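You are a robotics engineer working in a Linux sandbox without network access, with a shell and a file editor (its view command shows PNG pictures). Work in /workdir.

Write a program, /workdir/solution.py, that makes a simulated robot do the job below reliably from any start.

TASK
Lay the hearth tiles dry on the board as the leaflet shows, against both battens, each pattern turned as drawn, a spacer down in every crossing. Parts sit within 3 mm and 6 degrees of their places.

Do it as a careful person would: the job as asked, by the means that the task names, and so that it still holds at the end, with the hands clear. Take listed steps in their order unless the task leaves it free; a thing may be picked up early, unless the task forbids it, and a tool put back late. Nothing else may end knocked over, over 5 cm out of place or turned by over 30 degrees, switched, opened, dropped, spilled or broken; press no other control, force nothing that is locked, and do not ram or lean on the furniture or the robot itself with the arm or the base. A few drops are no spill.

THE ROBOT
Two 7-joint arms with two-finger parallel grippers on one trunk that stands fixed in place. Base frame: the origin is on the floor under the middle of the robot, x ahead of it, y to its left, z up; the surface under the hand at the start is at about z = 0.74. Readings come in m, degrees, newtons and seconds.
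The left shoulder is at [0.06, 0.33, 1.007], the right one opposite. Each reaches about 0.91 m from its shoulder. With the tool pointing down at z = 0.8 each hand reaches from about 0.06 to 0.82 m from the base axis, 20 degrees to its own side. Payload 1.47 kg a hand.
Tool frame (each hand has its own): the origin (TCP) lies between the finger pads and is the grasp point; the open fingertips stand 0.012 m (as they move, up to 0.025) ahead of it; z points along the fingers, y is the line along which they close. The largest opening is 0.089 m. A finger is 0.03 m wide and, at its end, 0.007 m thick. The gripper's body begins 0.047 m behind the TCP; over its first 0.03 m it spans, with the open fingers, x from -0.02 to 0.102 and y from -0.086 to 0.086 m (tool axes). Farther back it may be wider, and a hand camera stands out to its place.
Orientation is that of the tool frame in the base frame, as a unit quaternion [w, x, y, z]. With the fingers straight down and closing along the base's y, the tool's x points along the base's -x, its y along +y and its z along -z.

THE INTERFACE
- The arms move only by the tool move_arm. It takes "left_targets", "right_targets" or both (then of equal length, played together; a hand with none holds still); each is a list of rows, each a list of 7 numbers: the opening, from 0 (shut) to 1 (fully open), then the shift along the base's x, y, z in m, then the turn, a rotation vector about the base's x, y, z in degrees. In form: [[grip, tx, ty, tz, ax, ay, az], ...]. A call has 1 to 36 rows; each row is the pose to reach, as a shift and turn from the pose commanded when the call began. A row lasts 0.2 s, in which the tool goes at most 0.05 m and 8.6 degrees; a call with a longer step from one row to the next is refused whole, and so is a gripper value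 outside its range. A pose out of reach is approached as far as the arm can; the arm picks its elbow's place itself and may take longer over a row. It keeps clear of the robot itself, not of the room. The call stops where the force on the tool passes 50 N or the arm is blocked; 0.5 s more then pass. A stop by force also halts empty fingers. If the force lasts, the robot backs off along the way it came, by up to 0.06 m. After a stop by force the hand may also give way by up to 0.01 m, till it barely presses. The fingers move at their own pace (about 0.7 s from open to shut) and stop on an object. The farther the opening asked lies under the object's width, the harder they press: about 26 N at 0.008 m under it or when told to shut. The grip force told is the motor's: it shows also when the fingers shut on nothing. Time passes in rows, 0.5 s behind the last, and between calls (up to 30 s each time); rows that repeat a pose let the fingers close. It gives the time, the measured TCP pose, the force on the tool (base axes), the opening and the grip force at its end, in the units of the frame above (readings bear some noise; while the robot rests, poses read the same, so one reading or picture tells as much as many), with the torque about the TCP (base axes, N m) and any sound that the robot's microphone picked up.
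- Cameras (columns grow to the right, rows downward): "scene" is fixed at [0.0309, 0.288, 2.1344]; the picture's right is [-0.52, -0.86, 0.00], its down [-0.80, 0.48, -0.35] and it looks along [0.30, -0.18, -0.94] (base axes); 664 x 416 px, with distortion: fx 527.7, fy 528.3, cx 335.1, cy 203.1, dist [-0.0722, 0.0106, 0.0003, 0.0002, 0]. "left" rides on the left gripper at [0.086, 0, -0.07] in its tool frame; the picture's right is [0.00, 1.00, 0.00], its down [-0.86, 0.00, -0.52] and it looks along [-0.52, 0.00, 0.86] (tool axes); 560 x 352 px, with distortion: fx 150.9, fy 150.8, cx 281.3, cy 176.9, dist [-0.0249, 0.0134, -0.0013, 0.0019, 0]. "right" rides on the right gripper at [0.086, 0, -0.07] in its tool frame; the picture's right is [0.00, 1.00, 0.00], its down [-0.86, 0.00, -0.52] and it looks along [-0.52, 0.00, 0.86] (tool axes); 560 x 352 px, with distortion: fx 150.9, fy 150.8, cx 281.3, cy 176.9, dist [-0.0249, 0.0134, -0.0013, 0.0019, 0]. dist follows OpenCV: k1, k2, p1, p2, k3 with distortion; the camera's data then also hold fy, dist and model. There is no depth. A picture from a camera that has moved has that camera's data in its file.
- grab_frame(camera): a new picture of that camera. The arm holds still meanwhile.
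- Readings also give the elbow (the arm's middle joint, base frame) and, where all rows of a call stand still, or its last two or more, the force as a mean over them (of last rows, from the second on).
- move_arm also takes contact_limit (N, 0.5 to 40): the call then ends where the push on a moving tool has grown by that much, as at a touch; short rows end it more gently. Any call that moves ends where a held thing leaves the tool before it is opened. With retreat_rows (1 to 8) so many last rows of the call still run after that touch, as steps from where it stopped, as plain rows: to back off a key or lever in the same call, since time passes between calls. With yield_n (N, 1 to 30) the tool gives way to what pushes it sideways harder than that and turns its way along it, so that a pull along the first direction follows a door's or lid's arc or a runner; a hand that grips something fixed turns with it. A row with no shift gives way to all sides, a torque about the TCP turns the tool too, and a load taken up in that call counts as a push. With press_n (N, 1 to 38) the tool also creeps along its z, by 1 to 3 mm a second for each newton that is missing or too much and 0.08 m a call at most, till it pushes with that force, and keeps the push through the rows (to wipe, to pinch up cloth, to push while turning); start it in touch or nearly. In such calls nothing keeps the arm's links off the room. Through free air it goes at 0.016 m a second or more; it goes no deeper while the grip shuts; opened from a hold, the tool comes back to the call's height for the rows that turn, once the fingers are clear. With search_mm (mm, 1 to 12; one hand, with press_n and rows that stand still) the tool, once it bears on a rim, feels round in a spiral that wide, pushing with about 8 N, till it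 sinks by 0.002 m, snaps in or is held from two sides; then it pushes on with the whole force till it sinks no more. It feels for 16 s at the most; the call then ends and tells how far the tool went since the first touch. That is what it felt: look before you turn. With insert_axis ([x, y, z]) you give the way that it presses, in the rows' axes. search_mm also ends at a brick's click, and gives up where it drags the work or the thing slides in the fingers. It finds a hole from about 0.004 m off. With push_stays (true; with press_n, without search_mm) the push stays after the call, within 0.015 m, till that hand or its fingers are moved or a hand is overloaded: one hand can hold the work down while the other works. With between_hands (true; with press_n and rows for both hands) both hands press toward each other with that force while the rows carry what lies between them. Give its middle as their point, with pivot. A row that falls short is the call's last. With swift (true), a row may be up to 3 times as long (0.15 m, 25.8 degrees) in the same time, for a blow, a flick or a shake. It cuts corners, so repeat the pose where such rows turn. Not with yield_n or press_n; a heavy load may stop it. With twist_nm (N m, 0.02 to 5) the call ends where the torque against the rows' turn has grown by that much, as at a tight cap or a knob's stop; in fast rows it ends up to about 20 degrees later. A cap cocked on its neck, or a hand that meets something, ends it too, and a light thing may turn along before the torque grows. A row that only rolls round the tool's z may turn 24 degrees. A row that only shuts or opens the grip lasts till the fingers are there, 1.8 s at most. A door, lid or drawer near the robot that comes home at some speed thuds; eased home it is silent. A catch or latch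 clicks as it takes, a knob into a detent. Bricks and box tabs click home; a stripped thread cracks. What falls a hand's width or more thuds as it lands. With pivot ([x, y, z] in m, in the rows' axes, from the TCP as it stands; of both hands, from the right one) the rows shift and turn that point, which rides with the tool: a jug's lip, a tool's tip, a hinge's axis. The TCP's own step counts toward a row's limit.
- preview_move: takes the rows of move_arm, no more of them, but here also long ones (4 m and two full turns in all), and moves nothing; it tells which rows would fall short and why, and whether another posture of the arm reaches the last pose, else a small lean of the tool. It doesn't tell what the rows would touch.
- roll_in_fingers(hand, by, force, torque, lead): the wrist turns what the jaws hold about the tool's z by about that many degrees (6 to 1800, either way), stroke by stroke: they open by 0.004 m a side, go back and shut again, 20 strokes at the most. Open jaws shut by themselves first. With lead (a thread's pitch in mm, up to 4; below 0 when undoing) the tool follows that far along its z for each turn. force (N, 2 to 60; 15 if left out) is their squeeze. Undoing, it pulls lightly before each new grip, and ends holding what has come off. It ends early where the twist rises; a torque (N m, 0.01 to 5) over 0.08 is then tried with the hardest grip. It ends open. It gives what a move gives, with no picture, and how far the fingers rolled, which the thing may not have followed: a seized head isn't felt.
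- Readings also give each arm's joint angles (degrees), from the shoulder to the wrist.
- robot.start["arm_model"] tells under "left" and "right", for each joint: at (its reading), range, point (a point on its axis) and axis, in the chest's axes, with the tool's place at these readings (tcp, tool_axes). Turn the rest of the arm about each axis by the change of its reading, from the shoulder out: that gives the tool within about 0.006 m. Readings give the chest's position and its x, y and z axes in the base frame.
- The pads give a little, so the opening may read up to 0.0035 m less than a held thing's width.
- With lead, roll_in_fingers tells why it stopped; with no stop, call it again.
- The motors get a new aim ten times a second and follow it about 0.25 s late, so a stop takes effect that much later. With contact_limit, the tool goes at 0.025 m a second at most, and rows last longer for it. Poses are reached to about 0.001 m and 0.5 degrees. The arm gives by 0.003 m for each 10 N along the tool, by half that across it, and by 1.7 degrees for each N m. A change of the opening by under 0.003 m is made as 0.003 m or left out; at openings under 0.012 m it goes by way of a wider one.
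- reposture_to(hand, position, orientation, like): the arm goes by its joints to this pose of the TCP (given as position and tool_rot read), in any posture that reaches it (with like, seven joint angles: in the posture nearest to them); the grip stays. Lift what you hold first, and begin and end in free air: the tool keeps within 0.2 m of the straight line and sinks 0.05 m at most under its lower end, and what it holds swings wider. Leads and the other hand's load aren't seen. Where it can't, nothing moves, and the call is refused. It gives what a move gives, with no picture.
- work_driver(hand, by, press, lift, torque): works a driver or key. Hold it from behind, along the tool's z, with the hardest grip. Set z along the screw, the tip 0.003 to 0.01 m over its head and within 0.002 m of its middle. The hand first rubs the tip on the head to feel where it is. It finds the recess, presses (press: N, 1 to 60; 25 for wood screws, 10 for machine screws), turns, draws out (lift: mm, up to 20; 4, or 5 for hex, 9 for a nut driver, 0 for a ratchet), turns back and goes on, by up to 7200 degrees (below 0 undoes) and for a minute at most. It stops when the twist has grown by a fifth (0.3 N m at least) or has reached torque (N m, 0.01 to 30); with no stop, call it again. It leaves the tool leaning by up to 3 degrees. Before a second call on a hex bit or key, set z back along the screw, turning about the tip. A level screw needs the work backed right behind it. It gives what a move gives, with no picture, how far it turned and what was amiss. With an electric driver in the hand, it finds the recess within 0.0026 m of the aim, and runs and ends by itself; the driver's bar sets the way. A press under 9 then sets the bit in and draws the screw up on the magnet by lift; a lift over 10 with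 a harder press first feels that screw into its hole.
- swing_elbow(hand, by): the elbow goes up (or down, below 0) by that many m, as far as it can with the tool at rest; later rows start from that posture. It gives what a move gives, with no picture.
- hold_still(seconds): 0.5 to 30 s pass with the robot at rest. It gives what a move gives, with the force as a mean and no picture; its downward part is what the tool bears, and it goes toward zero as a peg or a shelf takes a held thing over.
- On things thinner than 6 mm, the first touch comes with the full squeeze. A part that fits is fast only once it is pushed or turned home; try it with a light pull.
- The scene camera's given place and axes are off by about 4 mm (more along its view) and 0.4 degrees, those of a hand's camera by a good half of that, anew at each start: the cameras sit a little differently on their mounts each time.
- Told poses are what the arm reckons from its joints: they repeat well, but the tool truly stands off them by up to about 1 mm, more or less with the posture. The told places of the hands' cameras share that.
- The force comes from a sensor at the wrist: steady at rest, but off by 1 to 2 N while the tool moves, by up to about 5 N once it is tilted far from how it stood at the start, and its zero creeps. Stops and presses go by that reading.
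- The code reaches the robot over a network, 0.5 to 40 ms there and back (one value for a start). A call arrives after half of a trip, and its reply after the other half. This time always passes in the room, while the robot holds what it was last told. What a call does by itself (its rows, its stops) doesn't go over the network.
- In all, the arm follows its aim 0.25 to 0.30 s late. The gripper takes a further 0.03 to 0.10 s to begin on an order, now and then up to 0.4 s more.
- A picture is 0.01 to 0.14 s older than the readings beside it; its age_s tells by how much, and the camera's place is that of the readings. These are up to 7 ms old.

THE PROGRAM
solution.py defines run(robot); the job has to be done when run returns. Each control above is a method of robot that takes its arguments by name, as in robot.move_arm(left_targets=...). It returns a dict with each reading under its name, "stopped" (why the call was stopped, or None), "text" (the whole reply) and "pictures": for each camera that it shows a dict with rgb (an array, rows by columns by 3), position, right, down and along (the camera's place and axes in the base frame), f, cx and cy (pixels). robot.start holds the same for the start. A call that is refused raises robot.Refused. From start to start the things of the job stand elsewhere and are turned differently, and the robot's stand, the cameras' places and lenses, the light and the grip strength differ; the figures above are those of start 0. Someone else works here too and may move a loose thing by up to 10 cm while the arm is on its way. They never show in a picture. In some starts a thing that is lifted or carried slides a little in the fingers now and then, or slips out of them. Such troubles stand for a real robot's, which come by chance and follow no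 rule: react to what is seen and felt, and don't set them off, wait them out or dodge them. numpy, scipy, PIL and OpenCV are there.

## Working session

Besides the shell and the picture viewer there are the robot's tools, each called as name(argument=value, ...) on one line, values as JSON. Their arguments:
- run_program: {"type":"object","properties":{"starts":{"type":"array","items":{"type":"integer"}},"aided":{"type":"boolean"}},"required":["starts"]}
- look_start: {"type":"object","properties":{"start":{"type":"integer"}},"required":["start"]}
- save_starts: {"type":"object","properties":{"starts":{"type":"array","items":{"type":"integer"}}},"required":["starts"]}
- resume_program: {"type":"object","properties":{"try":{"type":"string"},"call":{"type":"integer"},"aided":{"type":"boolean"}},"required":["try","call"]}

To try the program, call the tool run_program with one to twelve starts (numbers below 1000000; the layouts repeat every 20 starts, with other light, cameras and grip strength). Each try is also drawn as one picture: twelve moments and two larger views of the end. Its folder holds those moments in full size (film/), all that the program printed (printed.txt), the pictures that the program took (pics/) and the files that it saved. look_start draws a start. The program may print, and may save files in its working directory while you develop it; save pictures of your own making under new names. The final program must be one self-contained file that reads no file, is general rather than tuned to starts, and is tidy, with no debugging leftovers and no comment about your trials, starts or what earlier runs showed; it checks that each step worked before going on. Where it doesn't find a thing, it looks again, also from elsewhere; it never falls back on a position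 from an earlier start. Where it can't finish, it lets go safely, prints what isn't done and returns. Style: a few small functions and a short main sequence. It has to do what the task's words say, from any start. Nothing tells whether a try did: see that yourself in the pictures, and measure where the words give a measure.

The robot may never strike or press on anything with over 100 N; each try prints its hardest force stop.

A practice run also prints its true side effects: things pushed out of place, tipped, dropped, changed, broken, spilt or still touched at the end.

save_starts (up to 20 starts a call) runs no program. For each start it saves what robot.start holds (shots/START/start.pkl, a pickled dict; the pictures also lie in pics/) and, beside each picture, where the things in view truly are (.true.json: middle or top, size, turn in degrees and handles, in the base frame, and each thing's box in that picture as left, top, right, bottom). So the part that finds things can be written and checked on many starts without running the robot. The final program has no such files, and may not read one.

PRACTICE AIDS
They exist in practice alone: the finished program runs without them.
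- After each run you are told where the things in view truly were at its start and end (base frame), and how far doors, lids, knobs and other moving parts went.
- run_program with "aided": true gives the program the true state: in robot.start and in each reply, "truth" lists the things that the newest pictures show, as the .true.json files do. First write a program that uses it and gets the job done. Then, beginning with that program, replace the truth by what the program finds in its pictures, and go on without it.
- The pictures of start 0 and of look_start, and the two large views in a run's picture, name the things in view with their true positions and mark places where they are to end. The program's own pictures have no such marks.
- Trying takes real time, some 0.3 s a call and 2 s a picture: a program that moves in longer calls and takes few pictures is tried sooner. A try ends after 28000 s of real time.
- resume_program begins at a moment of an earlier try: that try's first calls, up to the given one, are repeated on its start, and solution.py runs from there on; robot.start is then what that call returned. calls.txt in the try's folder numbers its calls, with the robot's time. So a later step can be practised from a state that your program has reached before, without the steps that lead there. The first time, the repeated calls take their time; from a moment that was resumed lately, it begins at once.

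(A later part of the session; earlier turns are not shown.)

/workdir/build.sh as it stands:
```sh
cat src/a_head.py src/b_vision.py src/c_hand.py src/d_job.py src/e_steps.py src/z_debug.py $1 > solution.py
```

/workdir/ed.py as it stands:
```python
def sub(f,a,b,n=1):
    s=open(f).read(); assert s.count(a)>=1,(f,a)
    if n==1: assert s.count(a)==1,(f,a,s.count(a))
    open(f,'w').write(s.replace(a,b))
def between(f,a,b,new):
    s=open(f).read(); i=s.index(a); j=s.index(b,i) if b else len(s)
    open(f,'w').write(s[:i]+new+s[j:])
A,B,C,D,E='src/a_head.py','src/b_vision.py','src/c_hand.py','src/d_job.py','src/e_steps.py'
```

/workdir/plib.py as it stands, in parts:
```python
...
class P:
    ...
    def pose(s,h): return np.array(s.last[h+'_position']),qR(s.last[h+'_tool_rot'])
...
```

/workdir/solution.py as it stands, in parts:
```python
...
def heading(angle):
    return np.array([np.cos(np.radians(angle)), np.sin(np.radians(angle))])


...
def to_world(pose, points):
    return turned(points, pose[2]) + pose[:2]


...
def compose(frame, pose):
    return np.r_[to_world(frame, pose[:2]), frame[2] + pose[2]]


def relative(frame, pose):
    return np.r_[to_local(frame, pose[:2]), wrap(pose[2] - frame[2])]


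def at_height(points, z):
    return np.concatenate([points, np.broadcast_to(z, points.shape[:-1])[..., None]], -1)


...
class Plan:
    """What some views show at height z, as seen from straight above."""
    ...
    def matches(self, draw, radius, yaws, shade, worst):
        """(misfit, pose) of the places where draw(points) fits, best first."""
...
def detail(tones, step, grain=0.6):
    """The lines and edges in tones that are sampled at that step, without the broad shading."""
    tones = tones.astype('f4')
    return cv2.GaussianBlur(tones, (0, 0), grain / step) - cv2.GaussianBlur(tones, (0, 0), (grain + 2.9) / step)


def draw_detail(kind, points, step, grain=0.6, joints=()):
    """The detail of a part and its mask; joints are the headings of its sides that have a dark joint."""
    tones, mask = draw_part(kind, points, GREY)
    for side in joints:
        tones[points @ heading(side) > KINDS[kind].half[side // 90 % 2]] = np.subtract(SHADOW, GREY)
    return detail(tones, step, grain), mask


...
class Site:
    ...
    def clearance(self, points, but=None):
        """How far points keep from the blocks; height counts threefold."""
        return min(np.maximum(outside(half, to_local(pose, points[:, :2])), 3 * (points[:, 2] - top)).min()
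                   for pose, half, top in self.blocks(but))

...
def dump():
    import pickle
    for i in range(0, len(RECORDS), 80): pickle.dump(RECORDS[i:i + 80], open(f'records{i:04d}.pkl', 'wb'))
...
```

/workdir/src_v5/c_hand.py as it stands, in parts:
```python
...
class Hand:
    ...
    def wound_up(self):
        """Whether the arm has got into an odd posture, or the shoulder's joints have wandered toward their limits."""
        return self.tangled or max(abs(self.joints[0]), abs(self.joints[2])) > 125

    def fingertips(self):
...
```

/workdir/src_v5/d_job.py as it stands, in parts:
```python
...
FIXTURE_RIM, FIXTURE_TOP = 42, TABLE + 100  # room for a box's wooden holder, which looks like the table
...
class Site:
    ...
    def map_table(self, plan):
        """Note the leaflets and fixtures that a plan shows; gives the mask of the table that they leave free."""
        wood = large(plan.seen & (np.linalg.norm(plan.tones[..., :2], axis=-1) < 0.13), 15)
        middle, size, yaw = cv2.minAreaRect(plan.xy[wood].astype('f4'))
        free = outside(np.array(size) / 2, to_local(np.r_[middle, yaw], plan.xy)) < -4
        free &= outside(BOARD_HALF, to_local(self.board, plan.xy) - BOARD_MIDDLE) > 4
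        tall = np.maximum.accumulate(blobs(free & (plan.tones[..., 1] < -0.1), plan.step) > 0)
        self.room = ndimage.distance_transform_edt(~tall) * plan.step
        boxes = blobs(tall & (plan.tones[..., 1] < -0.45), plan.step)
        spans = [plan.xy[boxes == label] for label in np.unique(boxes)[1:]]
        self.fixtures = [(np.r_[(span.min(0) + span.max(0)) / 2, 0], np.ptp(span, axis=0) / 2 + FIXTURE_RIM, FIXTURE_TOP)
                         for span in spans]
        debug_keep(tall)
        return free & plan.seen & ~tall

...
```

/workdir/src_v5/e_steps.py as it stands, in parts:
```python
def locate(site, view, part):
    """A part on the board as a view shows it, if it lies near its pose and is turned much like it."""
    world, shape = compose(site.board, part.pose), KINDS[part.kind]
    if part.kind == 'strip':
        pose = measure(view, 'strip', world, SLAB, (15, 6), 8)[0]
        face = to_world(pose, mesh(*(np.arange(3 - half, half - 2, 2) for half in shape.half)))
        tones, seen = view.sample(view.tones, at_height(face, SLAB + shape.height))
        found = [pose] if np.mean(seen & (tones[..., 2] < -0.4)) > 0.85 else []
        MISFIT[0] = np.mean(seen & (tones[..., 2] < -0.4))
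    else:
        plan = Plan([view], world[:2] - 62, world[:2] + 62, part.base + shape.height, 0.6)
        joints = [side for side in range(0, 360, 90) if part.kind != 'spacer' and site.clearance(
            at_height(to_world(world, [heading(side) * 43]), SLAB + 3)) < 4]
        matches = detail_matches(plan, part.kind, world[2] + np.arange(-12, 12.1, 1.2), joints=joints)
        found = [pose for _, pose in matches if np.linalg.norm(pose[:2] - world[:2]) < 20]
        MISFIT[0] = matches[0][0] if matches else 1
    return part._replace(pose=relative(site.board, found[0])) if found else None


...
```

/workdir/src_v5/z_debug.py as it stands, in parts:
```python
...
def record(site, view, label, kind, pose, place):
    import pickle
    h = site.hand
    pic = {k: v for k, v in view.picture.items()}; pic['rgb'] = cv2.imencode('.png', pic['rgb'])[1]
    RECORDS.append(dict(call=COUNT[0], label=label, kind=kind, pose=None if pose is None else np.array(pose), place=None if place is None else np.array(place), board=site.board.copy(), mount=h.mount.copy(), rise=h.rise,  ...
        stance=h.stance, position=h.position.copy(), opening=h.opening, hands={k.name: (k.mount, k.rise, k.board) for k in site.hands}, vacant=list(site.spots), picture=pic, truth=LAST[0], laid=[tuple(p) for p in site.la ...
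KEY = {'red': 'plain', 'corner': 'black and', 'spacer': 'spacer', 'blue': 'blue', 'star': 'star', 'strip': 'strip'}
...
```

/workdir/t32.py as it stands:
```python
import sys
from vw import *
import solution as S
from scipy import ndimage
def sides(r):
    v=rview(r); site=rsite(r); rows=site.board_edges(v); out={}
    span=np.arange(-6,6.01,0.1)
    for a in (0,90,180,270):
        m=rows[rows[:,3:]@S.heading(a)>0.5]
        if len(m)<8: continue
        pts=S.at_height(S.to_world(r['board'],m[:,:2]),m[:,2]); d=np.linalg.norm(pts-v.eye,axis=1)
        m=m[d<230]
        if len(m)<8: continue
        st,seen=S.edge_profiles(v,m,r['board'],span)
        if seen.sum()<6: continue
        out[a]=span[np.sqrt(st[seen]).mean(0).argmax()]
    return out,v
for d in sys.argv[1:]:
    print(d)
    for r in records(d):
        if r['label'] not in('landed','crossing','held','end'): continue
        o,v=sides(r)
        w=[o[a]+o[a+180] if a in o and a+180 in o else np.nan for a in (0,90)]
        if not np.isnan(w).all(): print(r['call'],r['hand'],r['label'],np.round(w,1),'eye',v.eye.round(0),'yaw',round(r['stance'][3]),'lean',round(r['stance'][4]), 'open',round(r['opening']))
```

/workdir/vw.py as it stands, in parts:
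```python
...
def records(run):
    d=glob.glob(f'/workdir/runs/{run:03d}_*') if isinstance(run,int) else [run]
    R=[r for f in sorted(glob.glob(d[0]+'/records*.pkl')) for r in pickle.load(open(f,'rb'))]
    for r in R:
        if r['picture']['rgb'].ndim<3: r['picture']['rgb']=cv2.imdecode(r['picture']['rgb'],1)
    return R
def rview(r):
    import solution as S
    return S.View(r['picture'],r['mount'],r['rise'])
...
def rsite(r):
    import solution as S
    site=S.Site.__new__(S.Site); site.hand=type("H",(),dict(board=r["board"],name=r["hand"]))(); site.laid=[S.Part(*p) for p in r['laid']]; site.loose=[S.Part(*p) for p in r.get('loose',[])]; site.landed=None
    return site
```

```bash
cd /workdir && sed -n 12,215p runs/041_start57/log.txt | grep -v "board\|BOARD" | cut -c1-170; ls runs/041_start57; sed -n 295,336p runs/041_start57/calls.txt | tr '\n' ';'
```

```text
[90]   choice left 2.16 [575.12 219.45 766.8  -91.18  -0.    -0.  ] 12.58
[113]   LAID [-0.28  0.18] 0.00 0.17 
[113] red [ 81.3 -26.    0. ]
[115]   choice left 4.05 [488.26 195.08 766.8  130.47  -0.    -0.  ] 16.80
[139]   LAID [-0.48  0.73] 0.00 0.31 
[139] red [136.6 -26.    0. ]
[143]   choice right 2.70 [ 700.47 -290.33  766.8    89.68   -0.     -0.  ] 16.80
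[166]   LAID [-0.43  0.18] 1.20 0.35 
[166] corner [191.9 -26.  -90. ]
[168]   choice right 2.13 [ 676.75 -213.68  766.8  -104.95   -0.     -0.  ] 16.80
[192]   LAID [-1.03  0.18] 0.00 0.20 
[192] star [ 26.  -81.3   0. ]
[195]   choice left 2.46 [495.74 284.71 766.8  101.39  -0.    -0.  ] 16.80
[218]   LAID [0.17 0.74] 0.00 0.14 
[218] blue [ 81.3 -81.3   0. ]
[220]   choice left 2.57 [685.15 193.06 766.8  -78.57  -0.    -0.  ] 16.80
[243]   LAID [0.77 0.83] 0.00 0.24 
[243] blue [136.6 -81.3 180. ]
[248]   choice right 1.91 [ 572.13 -210.17  766.8   -77.58   -0.     -0.  ] 16.80
[272]   LAID [-0.98  0.18] 0.00 0.19 
[272] star [191.9 -81.3   0. ]
[274]   choice right 11.91 [ 806.19 -300.67  768.79   36.94   12.     -0.  ] 14.79
[300]   LAID [ 0.26 -0.37] 0.00 0.13 
[300] spacer [ 53.65 -53.65   0.  ]
[304]   choice left 2.10 [436.41  37.65 781.    73.66  -0.    -0.  ] 16.06
[311]   crossing [ 0.32 -0.28] 0.15
[315]   insert 0 (0, 0) 1.00
[321]   SEATED [-0.86  0.73] 1.20 0.55 -0.80
[321] spacer [108.95 -53.65   0.  ]
[324]   choice right 2.72 [435.37 -65.77 781.   175.39  -0.    -0.  ] 29.27
[336]   crossing [ 1.64 -1.67] 0.15
[340]   insert 0 (0, 0) 10.20
[342]   insert 1 (0.8, 0) 1.30
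[366]   SEATED [-1.51  1.28] 3.60 0.49 1.30
[366] spacer [164.25 -53.65   0.  ]
[369]   choice right 2.84 [ 402.88 -182.99  781.    126.91   -0.     -0.  ] 15.15
[375]   crossing [ 0.35 -0.57] 0.14
[379]   insert 0 (0, 0) 10.90
[381]   insert 1 (0.8, 0) 1.60
[387]   SEATED [0.28 1.43] 1.20 0.48 1.50
[387] corner [  26.  -136.6   90. ]
[390]   choice right 3.74 [ 463.57 -209.7   766.8   177.46   -0.     -0.  ] 16.80
[417]   lies [(0.2, [463.0, -210.0, 746.0], 358, 0)] []
[417]   choice right 3.77 [ 462.76 -209.69  766.8   177.5    -0.     -0.  ] 16.80
[420]   grip 42.30
[421] TROUBLE the corner part is not in the grip
[428]   lies [(0.29, [529.0, -226.0, 746.0], 356, 0)] []
[434]   lies [(0.22, [529.0, -226.0, 746.0], 356, 0)] []
[434]   choice right 3.80 [ 528.66 -225.61  766.8   175.86   -0.     -0.  ] 16.80
[461]   lies [(0.22, [529.0, -226.0, 746.0], 356, 0)] []
[461]   choice right 3.82 [ 528.82 -226.11  766.8   175.83   -0.     -0.  ] 16.80
[478]   push right 0 0 0 from 16.67 0.00 0.18 STOPPED
[494]   LAID [-3.71  1.28] 1.20 0.30 
[499]   DRAG right corner [1.54 3.2 ] [-0.06 -0.38]
[501]   LAID [-1.99 -0.18] 0.00 0.32 
[501] red [  81.3 -136.6    0. ]
[503]   choice right 3.29 [ 473.84 -306.98  766.8   131.11   -0.     -0.  ] 16.80
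[554]   push right 0 0 0 from 17.36 0.00 0.41 STOPPED
[569]   LAID [ 3.24 -1.31] 1.20 0.56 
[574]   DRAG right red [-1.54 -3.14] [-0.1   0.18]
[601]   LAID [ 0.22 -1.61] 1.20 0.51 
[601] red [ 136.6 -136.6    0. ]
[604]   choice left 6.89 [746.65 347.06 766.8   86.27  -0.    -0.  ] 16.80
[629]   LAID [0.72 1.43] 0.00 0.40 
[629] corner [ 191.9 -136.6  180. ]
[631]   choice left 6.52 [622.74 324.95 766.8   89.2   -0.    -0.  ] 16.80
[655]   LAID [0.12 0.83] 0.00 0.24 
[655] spacer [  53.65 -108.95    0.  ]
[657]   choice left 1.68 [430.7   87.15 781.    69.43  -0.    -0.  ] 25.78
[663]   crossing [-0.25 -0.62] 0.30
[667]   insert 0 (0, 0) 9.50
[721]   OPEN star [-0.42  0.  ] 
[723]   OPEN blue [0.04 1.08] 
[728]   DRAG left blue [ 1.08 -0.12] [-0.09  0.1 ]
[730]   OPEN corner [-0.09 -5.5 ] 
[734]   SHORT left [ 2.98 -0.57  2.1 ] [19.0, 31.2, 8.6, 105.8, -6.6, 43.2, -108.4]
[736]   SHORT left [-2.24  0.07 -3.5 ] [19.0, 30.0, 8.8, 106.2, -6.5, 44.6, -108.2]
[737]   DRAG left corner [-5.48  0.43] [-0.08 -0.18]
[739]   OPEN red [ 1.47 -2.41] 
[744]   DRAG left red [-2.52 -1.28] [0.36 0.34]
[744] TROUBLE the spacer does not go into its crossing
[751]   lies [(0.07, [431.0, 87.0, 752.0], 69, 1)] []
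[751]   choice left 1.68 [430.95  87.15 780.09  69.36  -0.    -0.  ] 25.92
[757]   crossing [ 0. -0.] 0.27
[761]   insert 0 (0, 0) -0.10
[767]   SEATED [-0.26  0.78] 1.20 0.42 -0.90
[767] spacer [ 108.95 -108.95    0.  ]
[770]   choice left 2.13 [ 380.92   46.64  781.   -109.38   -0.     -0.  ] 48.15
[776]   crossing [ 0.09 -1.2 ] 0.10
[780]   insert 0 (0, 0) 0.80
[786]   SEATED [0.24 2.03] 1.20 0.54 -0.80
[786] spacer [ 164.25 -108.95    0.  ]
[790]   choice left 4.33 [397.15 186.24 781.    46.04  -0.    -0.  ] 12.94
[796]   crossing [-0.23 -0.92] 0.06
[800]   insert 0 (0, 0) 1.10
[806]   SEATED [0.33 0.83] 1.20 0.45 -0.90
[806] strip [  53.5 -171.8    0. ]
[809]   choice left 2.71 [388.67 271.13 768.67  81.37  -0.    -0.  ] 12.15
[833]   LAID [-0.08 -0.54] 0.14 1.00 
[833] strip [ 162.  -171.8    0. ]
[838]   choice right 2.47 [ 391.37 -279.43  768.67   70.44   -0.     -0.  ] 12.15
[853]   push right 0 0 0 from 10.50 0.26 1.00 STOPPED
[855]   UNFOLD right [-141.7, 55.4, 138.7, 144.4, -33.2, 84.0, -104.2]
[864]   LAID [-2.96 -1.42] 0.23 1.00 
[878]   LAID [ 0.95 -1.81] 0.25 1.00 
[881]   CHECK corner [-0.22  0.18] 0.00 0.27 
[883]   CHECK red [-0.86  0.73] 0.00 0.45 
[886]   CHECK red [-0.81  0.13] 0.00 0.51 
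[888]   CHECK corner [-1.41  0.09] 0.00 0.28 
[891]   CHECK star [-0.17 -0.41] 0.00 0.23 
[893]   CHECK blue [-0.26  0.78] 0.00 0.38 
[895]   CHECK blue [-0.22  0.18] 0.00 0.40 
[898]   CHECK star [-0.17 -0.41] 1.20 0.25 
[901]   CHECK spacer [-1.41  0.09] 2.40 0.44 
[903]   CHECK spacer [-0.81  0.14] 2.40 0.46 
[906]   CHECK spacer [0.98 0.28] 2.40 0.43 
[908]   CHECK corner [-0.22  0.18] 0.00 0.37 
calls.txt
film
film.png
log.txt
pics
printed.txt
records0000.pkl
records0080.pkl
records0160.pkl
solution.py
survey15.png
survey87.png
295 574.1 s move_arm;296 576.0 s move_arm;297 579.9 s move_arm;298 581.2 s move_arm;299 583.6 s move_arm;300 583.6 s grab_frame;301 587.6 s move_arm;302 592.2 s move_arm;303 594.1 s move_arm;304 594.1 s grab_frame;305 598.9 s move_arm;306 601.3 s move_arm;307 604.2 s move_arm;308 605.5 s move_arm;309 609.0 s move_arm;310 610.4 s move_arm;311 610.4 s grab_frame;312 612.6 s move_arm;313 612.6 s grab_frame;314 614.0 s move_arm;315 618.0 s move_arm;316 619.3 s move_arm;317 620.2 s move_arm;318 621.6 s move_arm;319 621.6 s grab_frame;320 623.4 s move_arm;321 628.3 s move_arm;322 632.7 s move_arm;323 636.8 s move_arm;324 636.8 s grab_frame;325 639.2 s move_arm;326 642.1 s move_arm;327 643.6 s move_arm;328 647.4 s move_arm;329 648.7 s move_arm;330 648.7 s grab_frame;331 651.9 s move_arm;332 651.9 s grab_frame;333 653.4 s move_arm;334 653.4 s grab_frame;335 656.9 s move_arm;336 657.0 s grab_frame;
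```

```bash
cd /workdir && grep -h "UNFOLD" runs/03[3-9]_*/log.txt runs/041_*/log.txt | cut -c1-110 | head -70; cat mkbench.py; cat src/x_bench.py | head -60
```

```text
[3]   UNFOLD left [131.2, 42.5, -155.9, 146.0, 16.6, 74.6, -155.1]
[274]   UNFOLD right [138.2, 40.6, -161.4, 146.0, 12.6, 73.7, -151.0]
[406]   UNFOLD left [138.1, 40.9, -161.2, 146.3, 12.9, 73.3, -151.3]
[486]   UNFOLD left [-119.7, 74.3, 131.9, 141.5, -46.8, 100.9, -88.0]
[280]   UNFOLD left [137.3, 41.0, -160.8, 145.9, 13.0, 73.9, -151.5]
[306]   UNFOLD right [-130.3, 64.2, 133.8, 142.8, -40.3, 91.6, -96.1]
[441]   UNFOLD right [-130.4, 64.5, 134.1, 142.9, -40.3, 91.9, -96.2]
[541]   UNFOLD right [-119.0, 74.7, 131.9, 141.2, -47.1, 101.6, -87.2]
[599]   UNFOLD right [-124.2, 70.0, 132.5, 142.1, -44.2, 96.6, -91.2]
[682]   UNFOLD left [-135.6, 60.0, 135.9, 143.5, -37.0, 87.9, -100.1]
[279]   UNFOLD right [-124.1, 70.5, 132.7, 142.4, -44.6, 97.0, -90.9]
[428]   UNFOLD right [-149.1, 50.3, 142.8, 144.6, -27.9, 80.6, -109.9]
[602]   UNFOLD right [-128.4, 65.8, 133.5, 142.5, -41.5, 93.2, -94.9]
[626]   UNFOLD left [128.0, 43.4, -153.6, 145.6, 18.5, 75.7, -157.1]
[214]   UNFOLD left [137.1, 41.3, -160.6, 146.2, 13.5, 73.8, -152.0]
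[559]   UNFOLD left [-128.6, 65.2, 133.3, 142.4, -41.2, 93.0, -95.1]
[617]   UNFOLD left [137.8, 41.1, -161.2, 146.2, 13.1, 73.7, -151.7]
[805]   UNFOLD right [-127.2, 67.2, 133.1, 142.5, -42.3, 94.1, -93.8]
[420]   UNFOLD right [-112.4, 81.8, 131.8, 140.3, -50.6, 108.0, -82.6]
[423]   UNFOLD right [-149.4, 50.4, 143.1, 144.8, -27.9, 80.6, -110.0]
[270]   UNFOLD right [80.4, -94.7, -45.1, 138.3, -55.9, 121.9, -73.2]
[412]   UNFOLD left [-127.9, 66.5, 133.4, 142.8, -42.0, 93.5, -94.3]
[456]   UNFOLD right [-127.0, 67.4, 133.3, 142.5, -42.6, 94.4, -93.4]
[237]   UNFOLD left [135.7, 41.6, -159.5, 146.1, 14.3, 73.9, -152.6]
[258]   UNFOLD right [-149.3, 50.4, 142.7, 144.9, -28.1, 80.3, -110.2]
[350]   UNFOLD right [-123.5, 71.1, 132.3, 142.2, -44.9, 97.5, -91.0]
[367]   UNFOLD left [-132.3, 62.1, 134.5, 142.7, -38.7, 90.3, -97.6]
[465]   UNFOLD right [-122.6, 71.6, 132.0, 142.0, -45.2, 98.1, -90.4]
[504]   UNFOLD left [-111.7, 82.6, 132.1, 140.3, -51.2, 108.9, -81.8]
[593]   UNFOLD right [-150.0, 50.3, 143.4, 145.1, -27.8, 80.0, -110.1]
[557]   UNFOLD left [-123.8, 70.1, 132.3, 142.0, -44.2, 97.1, -91.2]
[429]   UNFOLD right [-140.8, 55.9, 138.3, 144.0, -33.5, 84.7, -103.7]
[603]   UNFOLD left [137.2, 41.3, -160.6, 146.2, 13.4, 73.6, -151.9]
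[629]   UNFOLD right [-148.3, 51.1, 142.6, 144.8, -28.8, 80.9, -109.1]
[576]   UNFOLD right [-127.5, 66.5, 133.1, 142.3, -41.9, 93.9, -94.4]
[248]   UNFOLD left [136.5, 41.1, -160.2, 146.0, 13.6, 73.9, -152.4]
[301]   UNFOLD right [-131.7, 62.9, 134.5, 143.0, -39.4, 90.7, -97.3]
[395]   UNFOLD right [-118.6, 75.2, 131.8, 141.2, -47.3, 101.9, -87.1]
[195]   UNFOLD right [-132.5, 62.5, 134.8, 143.4, -39.1, 90.0, -97.8]
[603]   UNFOLD left [136.9, 41.4, -160.4, 146.2, 13.5, 73.6, -151.8]
[406]   UNFOLD right [-116.7, 77.7, 131.8, 141.1, -48.6, 103.8, -85.7]
[250]   UNFOLD right [-136.6, 58.6, 136.5, 143.6, -36.3, 87.1, -100.7]
[262]   UNFOLD left [76.0, -90.0, -46.5, 139.0, -54.4, 117.2, -76.5]
[343]   UNFOLD left [-140.6, 56.0, 138.4, 144.1, -33.6, 84.7, -104.0]
[594]   UNFOLD left [-113.9, 80.0, 131.7, 140.4, -49.9, 106.5, -83.4]
[167]   UNFOLD left [-118.1, 75.8, 131.8, 141.2, -47.7, 102.3, -86.7]
[605]   UNFOLD right [-125.8, 68.8, 132.6, 142.6, -43.7, 95.0, -92.6]
[855]   UNFOLD right [-141.7, 55.4, 138.7, 144.4, -33.2, 84.0, -104.2]
[144]   UNFOLD left [137.8, 40.9, -161.1, 146.1, 12.9, 73.7, -151.2]
[383]   UNFOLD right [-141.8, 55.2, 138.7, 144.2, -32.8, 84.1, -104.7]
[509]   UNFOLD right [-118.0, 76.1, 131.6, 141.2, -47.6, 102.8, -86.5]
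[638]   UNFOLD right [-127.6, 66.6, 133.2, 142.6, -42.2, 93.6, -94.1]
[340]   UNFOLD right [-126.0, 67.9, 132.9, 142.3, -43.0, 95.1, -92.9]
[599]   UNFOLD left [137.0, 41.2, -160.4, 146.2, 13.4, 73.6, -151.7]
[613]   UNFOLD right [-115.1, 78.8, 131.9, 140.8, -49.3, 105.4, -84.3]
import sys, vw, numpy as np
run,start,call,n=map(int,sys.argv[1:5]); extra=sys.argv[5:]
r=[r for r in vw.rec(run,start) if r['call']>call][0]
H={k:(np.round(m,3).tolist(),float(z),np.round(b,2).tolist()) for k,(m,z,b) in r['hands'].items()}
open('src/x_bench.py','w').write(f'''
HANDS, LAID, VACANT, N = {H!r}, {len(r['laid'])}, {np.round([p[1][:2] for p in [q for q in vw.rec(run,start) if q['label']=='inspect'][0]['loose']],1).tolist()!r}, {n}
def get_ready(site):
    for h in site.hands:
        m, z, b = HANDS[h.name]; h.mount, h.rise, h.board, h.evidence = np.array(m), z, np.array(b), np.eye(3); h.read(h.robot.start, 1); h.asked = h.opening
    site.hand = min(site.hands, key=lambda h: h.position[2])
    site.laid = [Part(k, p, SEAT if k == 'spacer' else SLAB) for k, p in list(leaflet())[:LAID]]
    site.spots = [np.array(v) for v in VACANT]
    site.survey()
RNG = np.random.default_rng(); _carry = carry; DROPS = Counter()
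def carry(site, grip, goal):
    hand = site.hand
    if DROPS[len(site.laid)] >= N or np.linalg.norm(hand.stance[:2] - site.taken[:2]) > 25:
        return _carry(site, grip, goal)
    DROPS[len(site.laid)] += 1; RETRY[0] = True
    if DROPS[len(site.laid)] == 1: FROM[0] = hand.stance
    rim = mesh(*(np.linspace(-h, h, 5) for h in np.add(KINDS[grip.kind].half, 4))).reshape(-1, 2)
    hard = RNG.random() < HARD
    end = hand.path([goal], 40)[-1]
    for _ in range(20):
        s = RNG.uniform(0.1, 1.1)
        mid = np.r_[FROM[0][:2] + s * (end - FROM[0])[:2] + RNG.uniform(-25, 25, 2), 0, end[3] + RNG.uniform(-50, 50), end[4:]]
        pts = to_world(np.r_[mid[:2], mid[3] - grip.quarter], rim)
        hs = [sum(site.clearance(np.array([[*p, z]]), None) <= 0 for z in (745, 756, 761, 770)) for p in pts]
        mid[2] = goal[2]
        if (np.ptp(hs) > 0) == hard and site.cost(hand, mid) < 20: break
    tallest = SEAT + 26 if any(part.kind == 'spacer' for part in site.laid) else TABLE + 26
    mid[2] = grip_stance(grip, Part(grip.kind, np.zeros(3), tallest + 8))[2]
    _carry(site, grip, mid)
    hand.set_fingers(grip_width(grip.kind) + 14); hand.move(raised(hand.stance, 25)); hand.set_fingers(max(0, grip_width(grip.kind) - 10))
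    log('  DROPPED at', to_local(site.board, mid[:2]))
    hand.position = hand.position + np.r_[20 * heading(RNG.uniform(0, 360)), 0]
    raise Trouble('dropped')
FROM = [None]; RETRY = [False]; HARD = 0.7; COUNT_PARTS = 1
def lay_all(site):
    for kind, place in list(leaflet())[LAID:LAID + COUNT_PARTS]:
        log(kind, place)
        step = set_spacer if kind == 'spacer' else lay_tile
        persist(lambda: step(site, kind, place), N + 10, lambda: regroup(site))
def check_all(site): pass
'''+'\n'.join(extra)+'\n')

HANDS, LAID, VACANT, N = {'right': ([-3.918, -1.226, 5.795, 0.026, -0.082, 0.138], 0.10000000000002274, [657.84, 148.11, 269.96]), 'left': ([-0.369, 0.687, -4.225, 0.043, -0.319, -0.283], 0.5, [657.24, 146.98, 269.98])}, 11, [[488.0, -152.0], [640.0, 436.0], [696.0, -152.0], [484.0, 266.0], [476.0, -230.0], [572.0, -258.0], [698.0, 328.0], [676.0, -258.0], [580.0, 318.0], [572.0, -156.0], [654.0, 228.0], [400.0, -86.0], [388.0, 92.0], [388.0, -30.0], [410.0, 50.0], [418.0, 144.0], [368.0, 30.0], [430.0, 392.0], [386.0, -192.0]], 0
def get_ready(site):
    for h in site.hands:
        m, z, b = HANDS[h.name]; h.mount, h.rise, h.board, h.evidence = np.array(m), z, np.array(b), np.eye(3); h.read(h.robot.start, 1); h.asked = h.opening
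    site.hand = min(site.hands, key=lambda h: h.position[2])
    site.laid = [Part(k, p, SEAT if k == 'spacer' else SLAB) for k, p in list(leaflet())[:LAID]]
    site.spots = [np.array(v) for v in VACANT]
    site.survey()
RNG = np.random.default_rng(); _carry = carry; DROPS = Counter()
def carry(site, grip, goal):
    hand = site.hand
    if DROPS[len(site.laid)] >= N or np.linalg.norm(hand.stance[:2] - site.taken[:2]) > 25:
        return _carry(site, grip, goal)
    DROPS[len(site.laid)] += 1; RETRY[0] = True
    if DROPS[len(site.laid)] == 1: FROM[0] = hand.stance
    rim = mesh(*(np.linspace(-h, h, 5) for h in np.add(KINDS[grip.kind].half, 4))).reshape(-1, 2)
    hard = RNG.random() < HARD
    end = hand.path([goal], 40)[-1]
    for _ in range(20):
        s = RNG.uniform(0.1, 1.1)
        mid = np.r_[FROM[0][:2] + s * (end - FROM[0])[:2] + RNG.uniform(-25, 25, 2), 0, end[3] + RNG.uniform(-50, 50), end[4:]]
        pts = to_world(np.r_[mid[:2], mid[3] - grip.quarter], rim)
        hs = [sum(site.clearance(np.array([[*p, z]]), None) <= 0 for z in (745, 756, 761, 770)) for p in pts]
        mid[2] = goal[2]
        if (np.ptp(hs) > 0) == hard and site.cost(hand, mid) < 20: break
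    tallest = SEAT + 26 if any(part.kind == 'spacer' for part in site.laid) else TABLE + 26
    mid[2] = grip_stance(grip, Part(grip.kind, np.zeros(3), tallest + 8))[2]
    _carry(site, grip, mid)
    hand.set_fingers(grip_width(grip.kind) + 14); hand.move(raised(hand.stance, 25)); hand.set_fingers(max(0, grip_width(grip.kind) - 10))
    log('  DROPPED at', to_local(site.board, mid[:2]))
    hand.position = hand.position + np.r_[20 * heading(RNG.uniform(0, 360)), 0]
    raise Trouble('dropped')
FROM = [None]; RETRY = [False]; HARD = 0.7; COUNT_PARTS = 1
def lay_all(site):
    for kind, place in list(leaflet())[LAID:LAID + COUNT_PARTS]:
        log(kind, place)
        step = set_spacer if kind == 'spacer' else lay_tile
        persist(lambda: step(site, kind, place), N + 10, lambda: regroup(site))
def check_all(site): pass
COUNT_PARTS=4

_ready = get_ready
def get_ready(site):
    _ready(site)
    hand = site.hands[1]
    part = min(site.loose, key=lambda p: np.linalg.norm(p.pose[:2] - (699, 328)))
    part = inspect(site, hand, part, 90)
    grip = min((Grip('red', q, 0, None) for q in range(0, 360, 90)), key=lambda g: site.cost(hand, grip_stance(g, part)))
    grasp(site, hand, part, grip_stance(grip, part), grip_stance(grip, part, 32))
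    put = grip_stance(Grip('red', 0, 0, None), Part('red', np.array([700., 380., 135.])))
    _carry(site, grip, raised(put, 20)); hand.touch(put, 5); hand.set_fingers(62); site.taken = site.lost = None
    drag(site, hand, Part('red', np.array([700., 380., 135.])), np.array([0, 72.]))
    site.survey()
```

```bash
cd /workdir && for d in runs/041_* runs/038_*; do echo -n "$d: "; python t32.py $d | awk '/right|left/{gsub(/\[|\]/," "); w=($4=="nan")?$5:$4; if ($2=="right") r=r sprintf(" %.0f",w); else l=l sprintf(" %.0f",w)} END{print "\n R" r "\n L" l}' | sed 's/-0/0/g'; done
```

```text
runs/041_start44: 
 R 2 0 0 0 0 1 0 -1 -1 0 -1 -1 -1 0 -1 0 1 1 -2 -1 1 0 0 0 0 0 0 0 0 0 1 0 0 0 1 -1 0
 L 0 0 1 0 0 -1 0 0 0
runs/041_start48: 
 R 1 0 0 0 1 1 0 1 0 1 1
 L 0 0 0 0 0 2 0 0 0 0 -1 0 0 1 0 0 0 0 0 0 0 0 1 0 0 -2 -1 -1 -1 -1 0 0 0 -1 -1 -1 0 0 -1 0
runs/041_start53: 
 R 0 0 0 1 0 0 0 0 0 0 1 1 0 0
 L 0 1 0 0 -1 0 0 0 0 0 -1 -1 0 0 0 -1 0 -2 -1 0 -1 -1 -1 -1 0 0 0 -1 -1 0 -2 -1 0 0
runs/041_start54: 
 R 0 0 0 -1 0 0 0 0 1 0 -1 1 0 0 0 0 0 -1 -1 -1 0 -1 0 -1 0 -1 0 -1 0 -1 0 0 0 0 0 0 0
 L 0 0 0 0 0 0 0 1 0 0 0
runs/041_start55: 
 R 0 1 2 1 2 2 1 0 0 0 1 0 1 1 1 0 0 0 0 3 0 0 1 1 0 0 0 1
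 L 0 0 0 0 -1 0 0 0 0 0 0 0 0 -1 0 -1 0 -1
runs/041_start57: 
 R 1 -1 0 0 1 0 0 0 0 4 -3 3 3 4 3 4 6 4 4 4 4 -1 0 0 0
 L 0 1 0 0 -1 0 0 -1 0 0 0 0 0 0 0 0 1 -2 1 0 -1 0 -1 0 -1 0 0 1 -1 -1
runs/041_start58: 
 R -1 0 0 0 0 0 0 0 0 0 1 0 0 0 0 0 0 0 0 0 0 0 -1 0 -1 0 0
 L 1 0 0 0 0 0 0 0 0 0 0 0 0 0 0 -1 0 -1
runs/041_start71: 
 R 0 0 1 0 1 0 0 0 1 1 0 1 0 1
 L 0 2 0 0 0 1 0 1 0 1 0 1 1 1 1 1 2 0 1 1 2 1 2 1 2 -1 0 0 0 0
runs/038_start40: 
 R 0 0 0 2 0 1 0 0 0 0 0 1 0 0 1 1 2 2
 L 0 0 0 0 0 0 0 -2 -1 0 0 -1 0 0 0 -1 0 1 0 -1 0 -1 0 0 0 0 0 0 0
runs/038_start43: 
 R 0 0 0 0 0 0 0 0 0 0 0 0 0 0 0 1 0 0 0 0 0 1 0 0 0 0 0 0 2 3 -1 0 0 0 0
 L 0 1 0 0 0 0 1 0 0 0 0 0 0 0 1 0 1 0
runs/038_start45: 
 R 0 0 0 0 0 -1 -1 0 0 0 0 1 0 0 1 1 1 1 1 1 1 1 1 0 1 -1 2 2 0 0 0 0 0 0 0 0 0 0 0 0 0 0
 L 2 2 2
runs/038_start46: 
 R 0 0 0 1 4 0 0 0 0 -1 1 -1 1 0 1
 L 0 -1 -1 -1 0 -1 0 -1 -1 -1 0 0 1 0 -2 0 0 0 0 -1 0 1 0 0 0 0 0 0 0
runs/038_start47: 
 R 0 0 0 0 0 0 0 0 0 0 0 0 0 -1 0 0 0 0 0 0 1 0 0 0 0 0 -1 0 0 0 0 1 0 0 0 0 0 0 0 0 -1 0
 L 0 0 -1
runs/038_start49: 
 R 0 -1 -6 0 0 0 1 1 1 1
 L 0 0 -1 0 0 0 0 0 -1 0 0 0 0 0 0 0 -1 0 0 0 0 0 0 0 0 -1 0 -1 0 0 0
runs/038_start51: 
 R 0 0 0 1 0 0 0 0
 L -1 0 0 -1 0 0 0 0 -1 0 0 -1 -1 -1 0 0 0 0
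runs/038_start52: 
 R 1 0 -1 1 0 -1 -1 0 0 0 0 0 0 -1 0 0 0 0 0 0 0 0 0 -1 0 0 -1 0 0 -1 0 0 0 0 0 5 4 0 0 0
 L 1 0 0 0
```

```bash
cd /workdir && cat > t33.py <<'E'
from vw import *
import solution as S
from scipy import ndimage
from multiprocessing import Pool
def one(d):
    out=[]
    for r in records(d):
        if r['label']!='landed' or r['kind'] not in ('red','corner') or len(r['laid'])<17: continue
        site=rsite(r); site.hands=[]; v=rview(r); kind=r['kind']
        world=S.compose(r['board'],r['pose']); base=S.SLAB
        joints=[side for side in range(0,360,90) if kind!='spacer' and site.clearance(S.at_height(S.to_world(world,[S.heading(side)*43]),S.SLAB+3))<4]
        res=[]
        for grow in (0,3,5):
            plan=S.Plan([v],world[:2]-62,world[:2]+62,base+11,0.6)
            green=plan.tones[...,1]-plan.tones[...,0]>0.5
            plan.tones=S.detail(plan.tones,0.6)
            if grow: plan.tones[ndimage.distance_transform_edt(~green)*0.6<grow]=0
            M=plan.matches(lambda p:S.draw_detail(kind,p,0.6,0.6,joints),np.hypot(26,26)+8,world[2]+np.arange(-12,12.1,1.2),1,0.9)
            M=[(m,np.linalg.norm(p[:2]-world[:2]),p) for m,p in M]
            t=min([m for m in M if m[1]<4],default=(1,0,world),key=lambda m:m[0]); f=min([m[0] for m in M if 4<=m[1]<20],default=1)
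            res.append((t[0],f,*S.relative(world,t[2])))
        out.append((d[-11:],r['call'],kind,res))
    return out
if __name__=='__main__':
    cv2.setNumThreads(1)
    O=sum(Pool(2).map(one,sorted(glob.glob('runs/041_*'))),[])
    pickle.dump(O,open('t33.pkl','wb'))
    for k in ('red','corner'):
        A=np.array([o[3] for o in O if o[2]==k]); print(k,len(A))
        for i in range(3): print(' true',np.percentile(A[:,i,0],[50,95,100]).round(2),'margin',np.sort(A[:,i,1]-A[:,i,0])[:6].round(2),'pose diff',np.percentile(np.linalg.norm(A[:,i,2:4]-A[:,0,2:4],axis=1),[50,90,100]).round(1), 'offset',np.percentile(np.linalg.norm(A[:,i,2:4],axis=1),[50,90,100]).round(1))
E
time python t33.py
```

```text
red 35
 true [0.54 0.62 0.64] margin [-0.02  0.    0.    0.04  0.04  0.04] pose diff [0. 0. 0.] offset [0.8 1.6 2.7]
 true [0.51 0.6  0.61] margin [0.   0.01 0.02 0.05 0.05 0.06] pose diff [0.  0.6 0.6] offset [0.8 1.8 3.2]
 true [0.53 0.62 0.63] margin [-0.01 -0.    0.01  0.03  0.04  0.04] pose diff [0.  0.6 0.6] offset [0.8 1.8 3.2]
corner 34
 true [0.29 0.36 0.41] margin [0.05 0.07 0.09 0.09 0.11 0.11] pose diff [0. 0. 0.] offset [0.8 1.6 2.4]
 true [0.28 0.35 0.4 ] margin [0.06 0.08 0.09 0.11 0.11 0.13] pose diff [0.  0.  0.8] offset [0.8 1.6 2.4]
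 true [0.28 0.35 0.4 ] margin [0.05 0.08 0.09 0.1  0.11 0.12] pose diff [0.  0.  0.8] offset [0.8 1.6 2.4]
real	0m52.260s
user	1m41.493s
sys	0m0.485s
```

```bash
cd /workdir && python - <<'E'
from ed import *
sub(E,"""        found = [pose for _, pose in matches if np.linalg.norm(pose[:2] - world[:2]) < 20]
""","""        matches.sort(key=lambda match: match[0] + np.linalg.norm(match[1][:2] - world[:2]) / 100)
        found = [pose for _, pose in matches if np.linalg.norm(pose[:2] - world[:2]) < 20]
""")
sub(C,'''        """Whether the arm has got into an odd posture, or the shoulder's joints have wandered toward their limits."""
        return self.tangled or max(abs(self.joints[0]), abs(self.joints[2])) > 125
''','''        """Whether the arm has left the kind of posture that it was gauged in, or is near a joint's limit."""
        return self.tangled or abs(self.joints[0]) > 125 or abs(self.joints[2]) > 90
''')
sub(D,"""        self.fixtures = [(np.r_[(span.min(0) + span.max(0)) / 2, 0], np.ptp(span, axis=0) / 2 + FIXTURE_RIM, FIXTURE_TOP)
                         for span in spans]
""","""        self.fixtures = [(np.r_[(span.min(0) + span.max(0)) / 2, 0], np.ptp(span, axis=0) / 2 + FIXTURE_RIM,
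                          FIXTURE_TOP) for span in spans]
""")
sub('src/z_debug.py',"stance=h.stance,","joints=list(h.joints), stance=h.stance,")
sub('t32.py',"'open',round(r['opening']))","'open',round(r['opening']),np.round(r.get('joints',[]))[:4])")
E
sh build.sh && python -c "import solution"
```

```text
(no output)
```

run_program(starts=[57,52,55])

```text
start 57: the program ran to its end; ended at 1486 s after 709 calls; force stops 0; side effects: none; picture: runs/042_start57/film.png
truly, at the start (base frame, m): tile layout board middle [0.602, -0.008, 0.75], turned -94.0 degrees; black and red corner tile middle [0.624, 0.326, 0.745], turned 179.0 degrees; plain red tile middle [0.49, 0.195, 0.745], turned -140.0 degrees; plain red tile middle [0.474, -0.306, 0.745], turned 132.0 degrees; black and red corner tile middle [0.463, -0.209, 0.745], turned -2.0 degrees; beige star tile middle [0.811, -0.296, 0.745], turned -53.0 degrees; blue half rosette tile middle [0.687, 0.194, 0.745], turned 12.0 degrees; blue half rosette tile middle [0.573, -0.209, 0.745], turned 13.0 degrees; beige star tile middle [0.497, 0.286, 0.745], turned -79.0 degrees; black and red corner tile middle [0.577, 0.22, 0.745], turned -90.0 degrees; plain red tile middle [0.747, 0.348, 0.745], turned -93.0 degrees; plain red tile middle [0.701, -0.289, 0.745], turned -90.0 degrees; black and red corner tile middle [0.677, -0.212, 0.745], turned -15.0 degrees; green tile spacer middle [0.399, 0.187, 0.753], turned -44.0 degrees; green tile spacer middle [0.432, 0.088, 0.753], turned -111.0 degrees; green tile spacer middle [0.438, 0.038, 0.753], turned 73.0 degrees
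truly, at the end (base frame, m): tile layout board middle [0.602, -0.008, 0.75], turned -94.0 degrees; black and red corner tile middle [0.55, -0.089, 0.758], turned 84.0 degrees; plain red tile middle [0.669, 0.013, 0.758], turned 176.0 degrees; plain red tile middle [0.558, 0.022, 0.758], turned 175.0 degrees; black and red corner tile middle [0.563, 0.077, 0.758], turned -5.0 degrees; beige star tile middle [0.605, -0.093, 0.758], turned -4.0 degrees; blue half rosette tile middle [0.613, 0.017, 0.758], turned -94.0 degrees; blue half rosette tile middle [0.609, -0.038, 0.758], turned 86.0 degrees; beige star tile middle [0.618, 0.072, 0.758], turned -94.0 degrees; black and red corner tile middle [0.673, 0.068, 0.758], turned -95.0 degrees; plain red tile middle [0.554, -0.034, 0.758], turned -95.0 degrees; plain red tile middle [0.665, -0.043, 0.758], turned -94.0 degrees; black and red corner tile middle [0.661, -0.097, 0.758], turned 176.0 degrees; green tile spacer middle [0.58, -0.064, 0.768], turned -94.0 degrees; green tile spacer middle [0.643, 0.043, 0.768], turned -94.0 degrees; green tile spacer middle [0.635, -0.068, 0.768], turned 86.0 degrees

start 52: the program ran to its end; ended at 1317 s after 655 calls; force stops 0; side effects: none; picture: runs/042_start52/film.png
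truly, at the start (base frame, m): tile layout board middle [0.527, -0.118, 0.75], turned -91.0 degrees; black and red corner tile middle [0.557, 0.248, 0.745], turned -44.0 degrees; plain red tile middle [0.384, 0.083, 0.745], turned -76.0 degrees; plain red tile middle [0.436, -0.418, 0.745], turned 75.0 degrees; black and red corner tile middle [0.429, -0.312, 0.745], turned -2.0 degrees; beige star tile middle [0.631, -0.414, 0.745], turned 122.0 degrees; blue half rosette tile middle [0.617, 0.06, 0.745], turned -82.0 degrees; blue half rosette tile middle [0.528, -0.314, 0.745], turned -5.0 degrees; beige star tile middle [0.379, 0.175, 0.745], turned -83.0 degrees; black and red corner tile middle [0.498, 0.092, 0.745], turned -7.0 degrees; plain red tile middle [0.648, 0.195, 0.745], turned 5.0 degrees; plain red tile middle [0.531, -0.419, 0.745], turned -61.0 degrees; black and red corner tile middle [0.61, -0.299, 0.745], turned -9.0 degrees; green tile spacer middle [0.309, 0.055, 0.753], turned -54.0 degrees; green tile spacer middle [0.336, 0.008, 0.753], turned -133.0 degrees; green tile spacer middle [0.321, -0.135, 0.753], turned -8.0 degrees
truly, at the end (base frame, m): tile layout board middle [0.527, -0.118, 0.75], turned -91.0 degrees; black and red corner tile middle [0.485, -0.036, 0.758], turned -1.0 degrees; plain red tile middle [0.484, -0.091, 0.758], turned -91.0 degrees; plain red tile middle [0.592, -0.149, 0.758], turned 89.0 degrees; black and red corner tile middle [0.591, -0.205, 0.758], turned 179.0 degrees; beige star tile middle [0.536, -0.204, 0.758], turned 178.0 degrees; blue half rosette tile middle [0.538, -0.148, 0.758], turned 89.0 degrees; blue half rosette tile middle [0.539, -0.093, 0.758], turned -91.0 degrees; beige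 star tile middle [0.54, -0.037, 0.758], turned -91.0 degrees; black and red corner tile middle [0.595, -0.039, 0.758], turned -91.0 degrees; plain red tile middle [0.483, -0.147, 0.758], turned -1.0 degrees; plain red tile middle [0.593, -0.094, 0.758], turned -1.0 degrees; black and red corner tile middle [0.481, -0.202, 0.758], turned 88.0 degrees; green tile spacer middle [0.51, -0.176, 0.768], turned -92.0 degrees; green tile spacer middle [0.512, -0.065, 0.768], turned 179.0 degrees; green tile spacer middle [0.511, -0.12, 0.768], turned -1.0 degrees

start 55: the program ran to its end; ended at 1546 s after 777 calls; force stops 0; side effects: none; picture: runs/042_start55/film.png
truly, at the start (base frame, m): tile layout board middle [0.564, -0.006, 0.75], turned -92.0 degrees; black and red corner tile middle [0.63, 0.373, 0.745], turned 14.0 degrees; plain red tile middle [0.437, 0.178, 0.745], turned 31.0 degrees; plain red tile middle [0.523, -0.294, 0.745], turned 154.0 degrees; black and red corner tile middle [0.462, -0.202, 0.745], turned -10.0 degrees; beige star tile middle [0.749, -0.292, 0.745], turned -14.0 degrees; blue half rosette tile middle [0.691, 0.18, 0.745], turned -111.0 degrees; blue half rosette tile middle [0.571, -0.189, 0.745], turned 162.0 degrees; beige star tile middle [0.46, 0.275, 0.745], turned -26.0 degrees; black and red corner tile middle [0.529, 0.173, 0.745], turned -88.0 degrees; plain red tile middle [0.595, 0.292, 0.745], turned 110.0 degrees; plain red tile middle [0.666, -0.305, 0.745], turned -4.0 degrees; black and red corner tile middle [0.654, -0.218, 0.745], turned 21.0 degrees; green tile spacer middle [0.415, 0.116, 0.753], turned 3.0 degrees; green tile spacer middle [0.41, -0.018, 0.753], turned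 -118.0 degrees; green tile spacer middle [0.344, 0.07, 0.753], turned 30.0 degrees
truly, at the end (base frame, m): tile layout board middle [0.565, -0.006, 0.75], turned -92.0 degrees; black and red corner tile middle [0.517, -0.09, 0.758], turned 88.0 degrees; plain red tile middle [0.631, 0.019, 0.758], turned -2.0 degrees; plain red tile middle [0.629, -0.036, 0.758], turned 178.0 degrees; black and red corner tile middle [0.521, 0.077, 0.758], turned -2.0 degrees; beige star tile middle [0.571, -0.09, 0.758], turned -2.0 degrees; blue half rosette tile middle [0.574, -0.034, 0.758], turned 87.0 degrees; blue half rosette tile middle [0.575, 0.021, 0.758], turned -92.0 degrees; beige star tile middle [0.578, 0.075, 0.758], turned -2.0 degrees; black and red corner tile middle [0.633, 0.073, 0.758], turned -92.0 degrees; plain red tile middle [0.52, 0.023, 0.758], turned 88.0 degrees; plain red tile middle [0.519, -0.033, 0.758], turned -2.0 degrees; black and red corner tile middle [0.628, -0.092, 0.758], turned 179.0 degrees; green tile spacer middle [0.605, 0.047, 0.768], turned -2.0 degrees; green tile spacer middle [0.603, -0.008, 0.768], turned -92.0 degrees; green tile spacer middle [0.547, -0.006, 0.768], turned 0.0 degrees
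```

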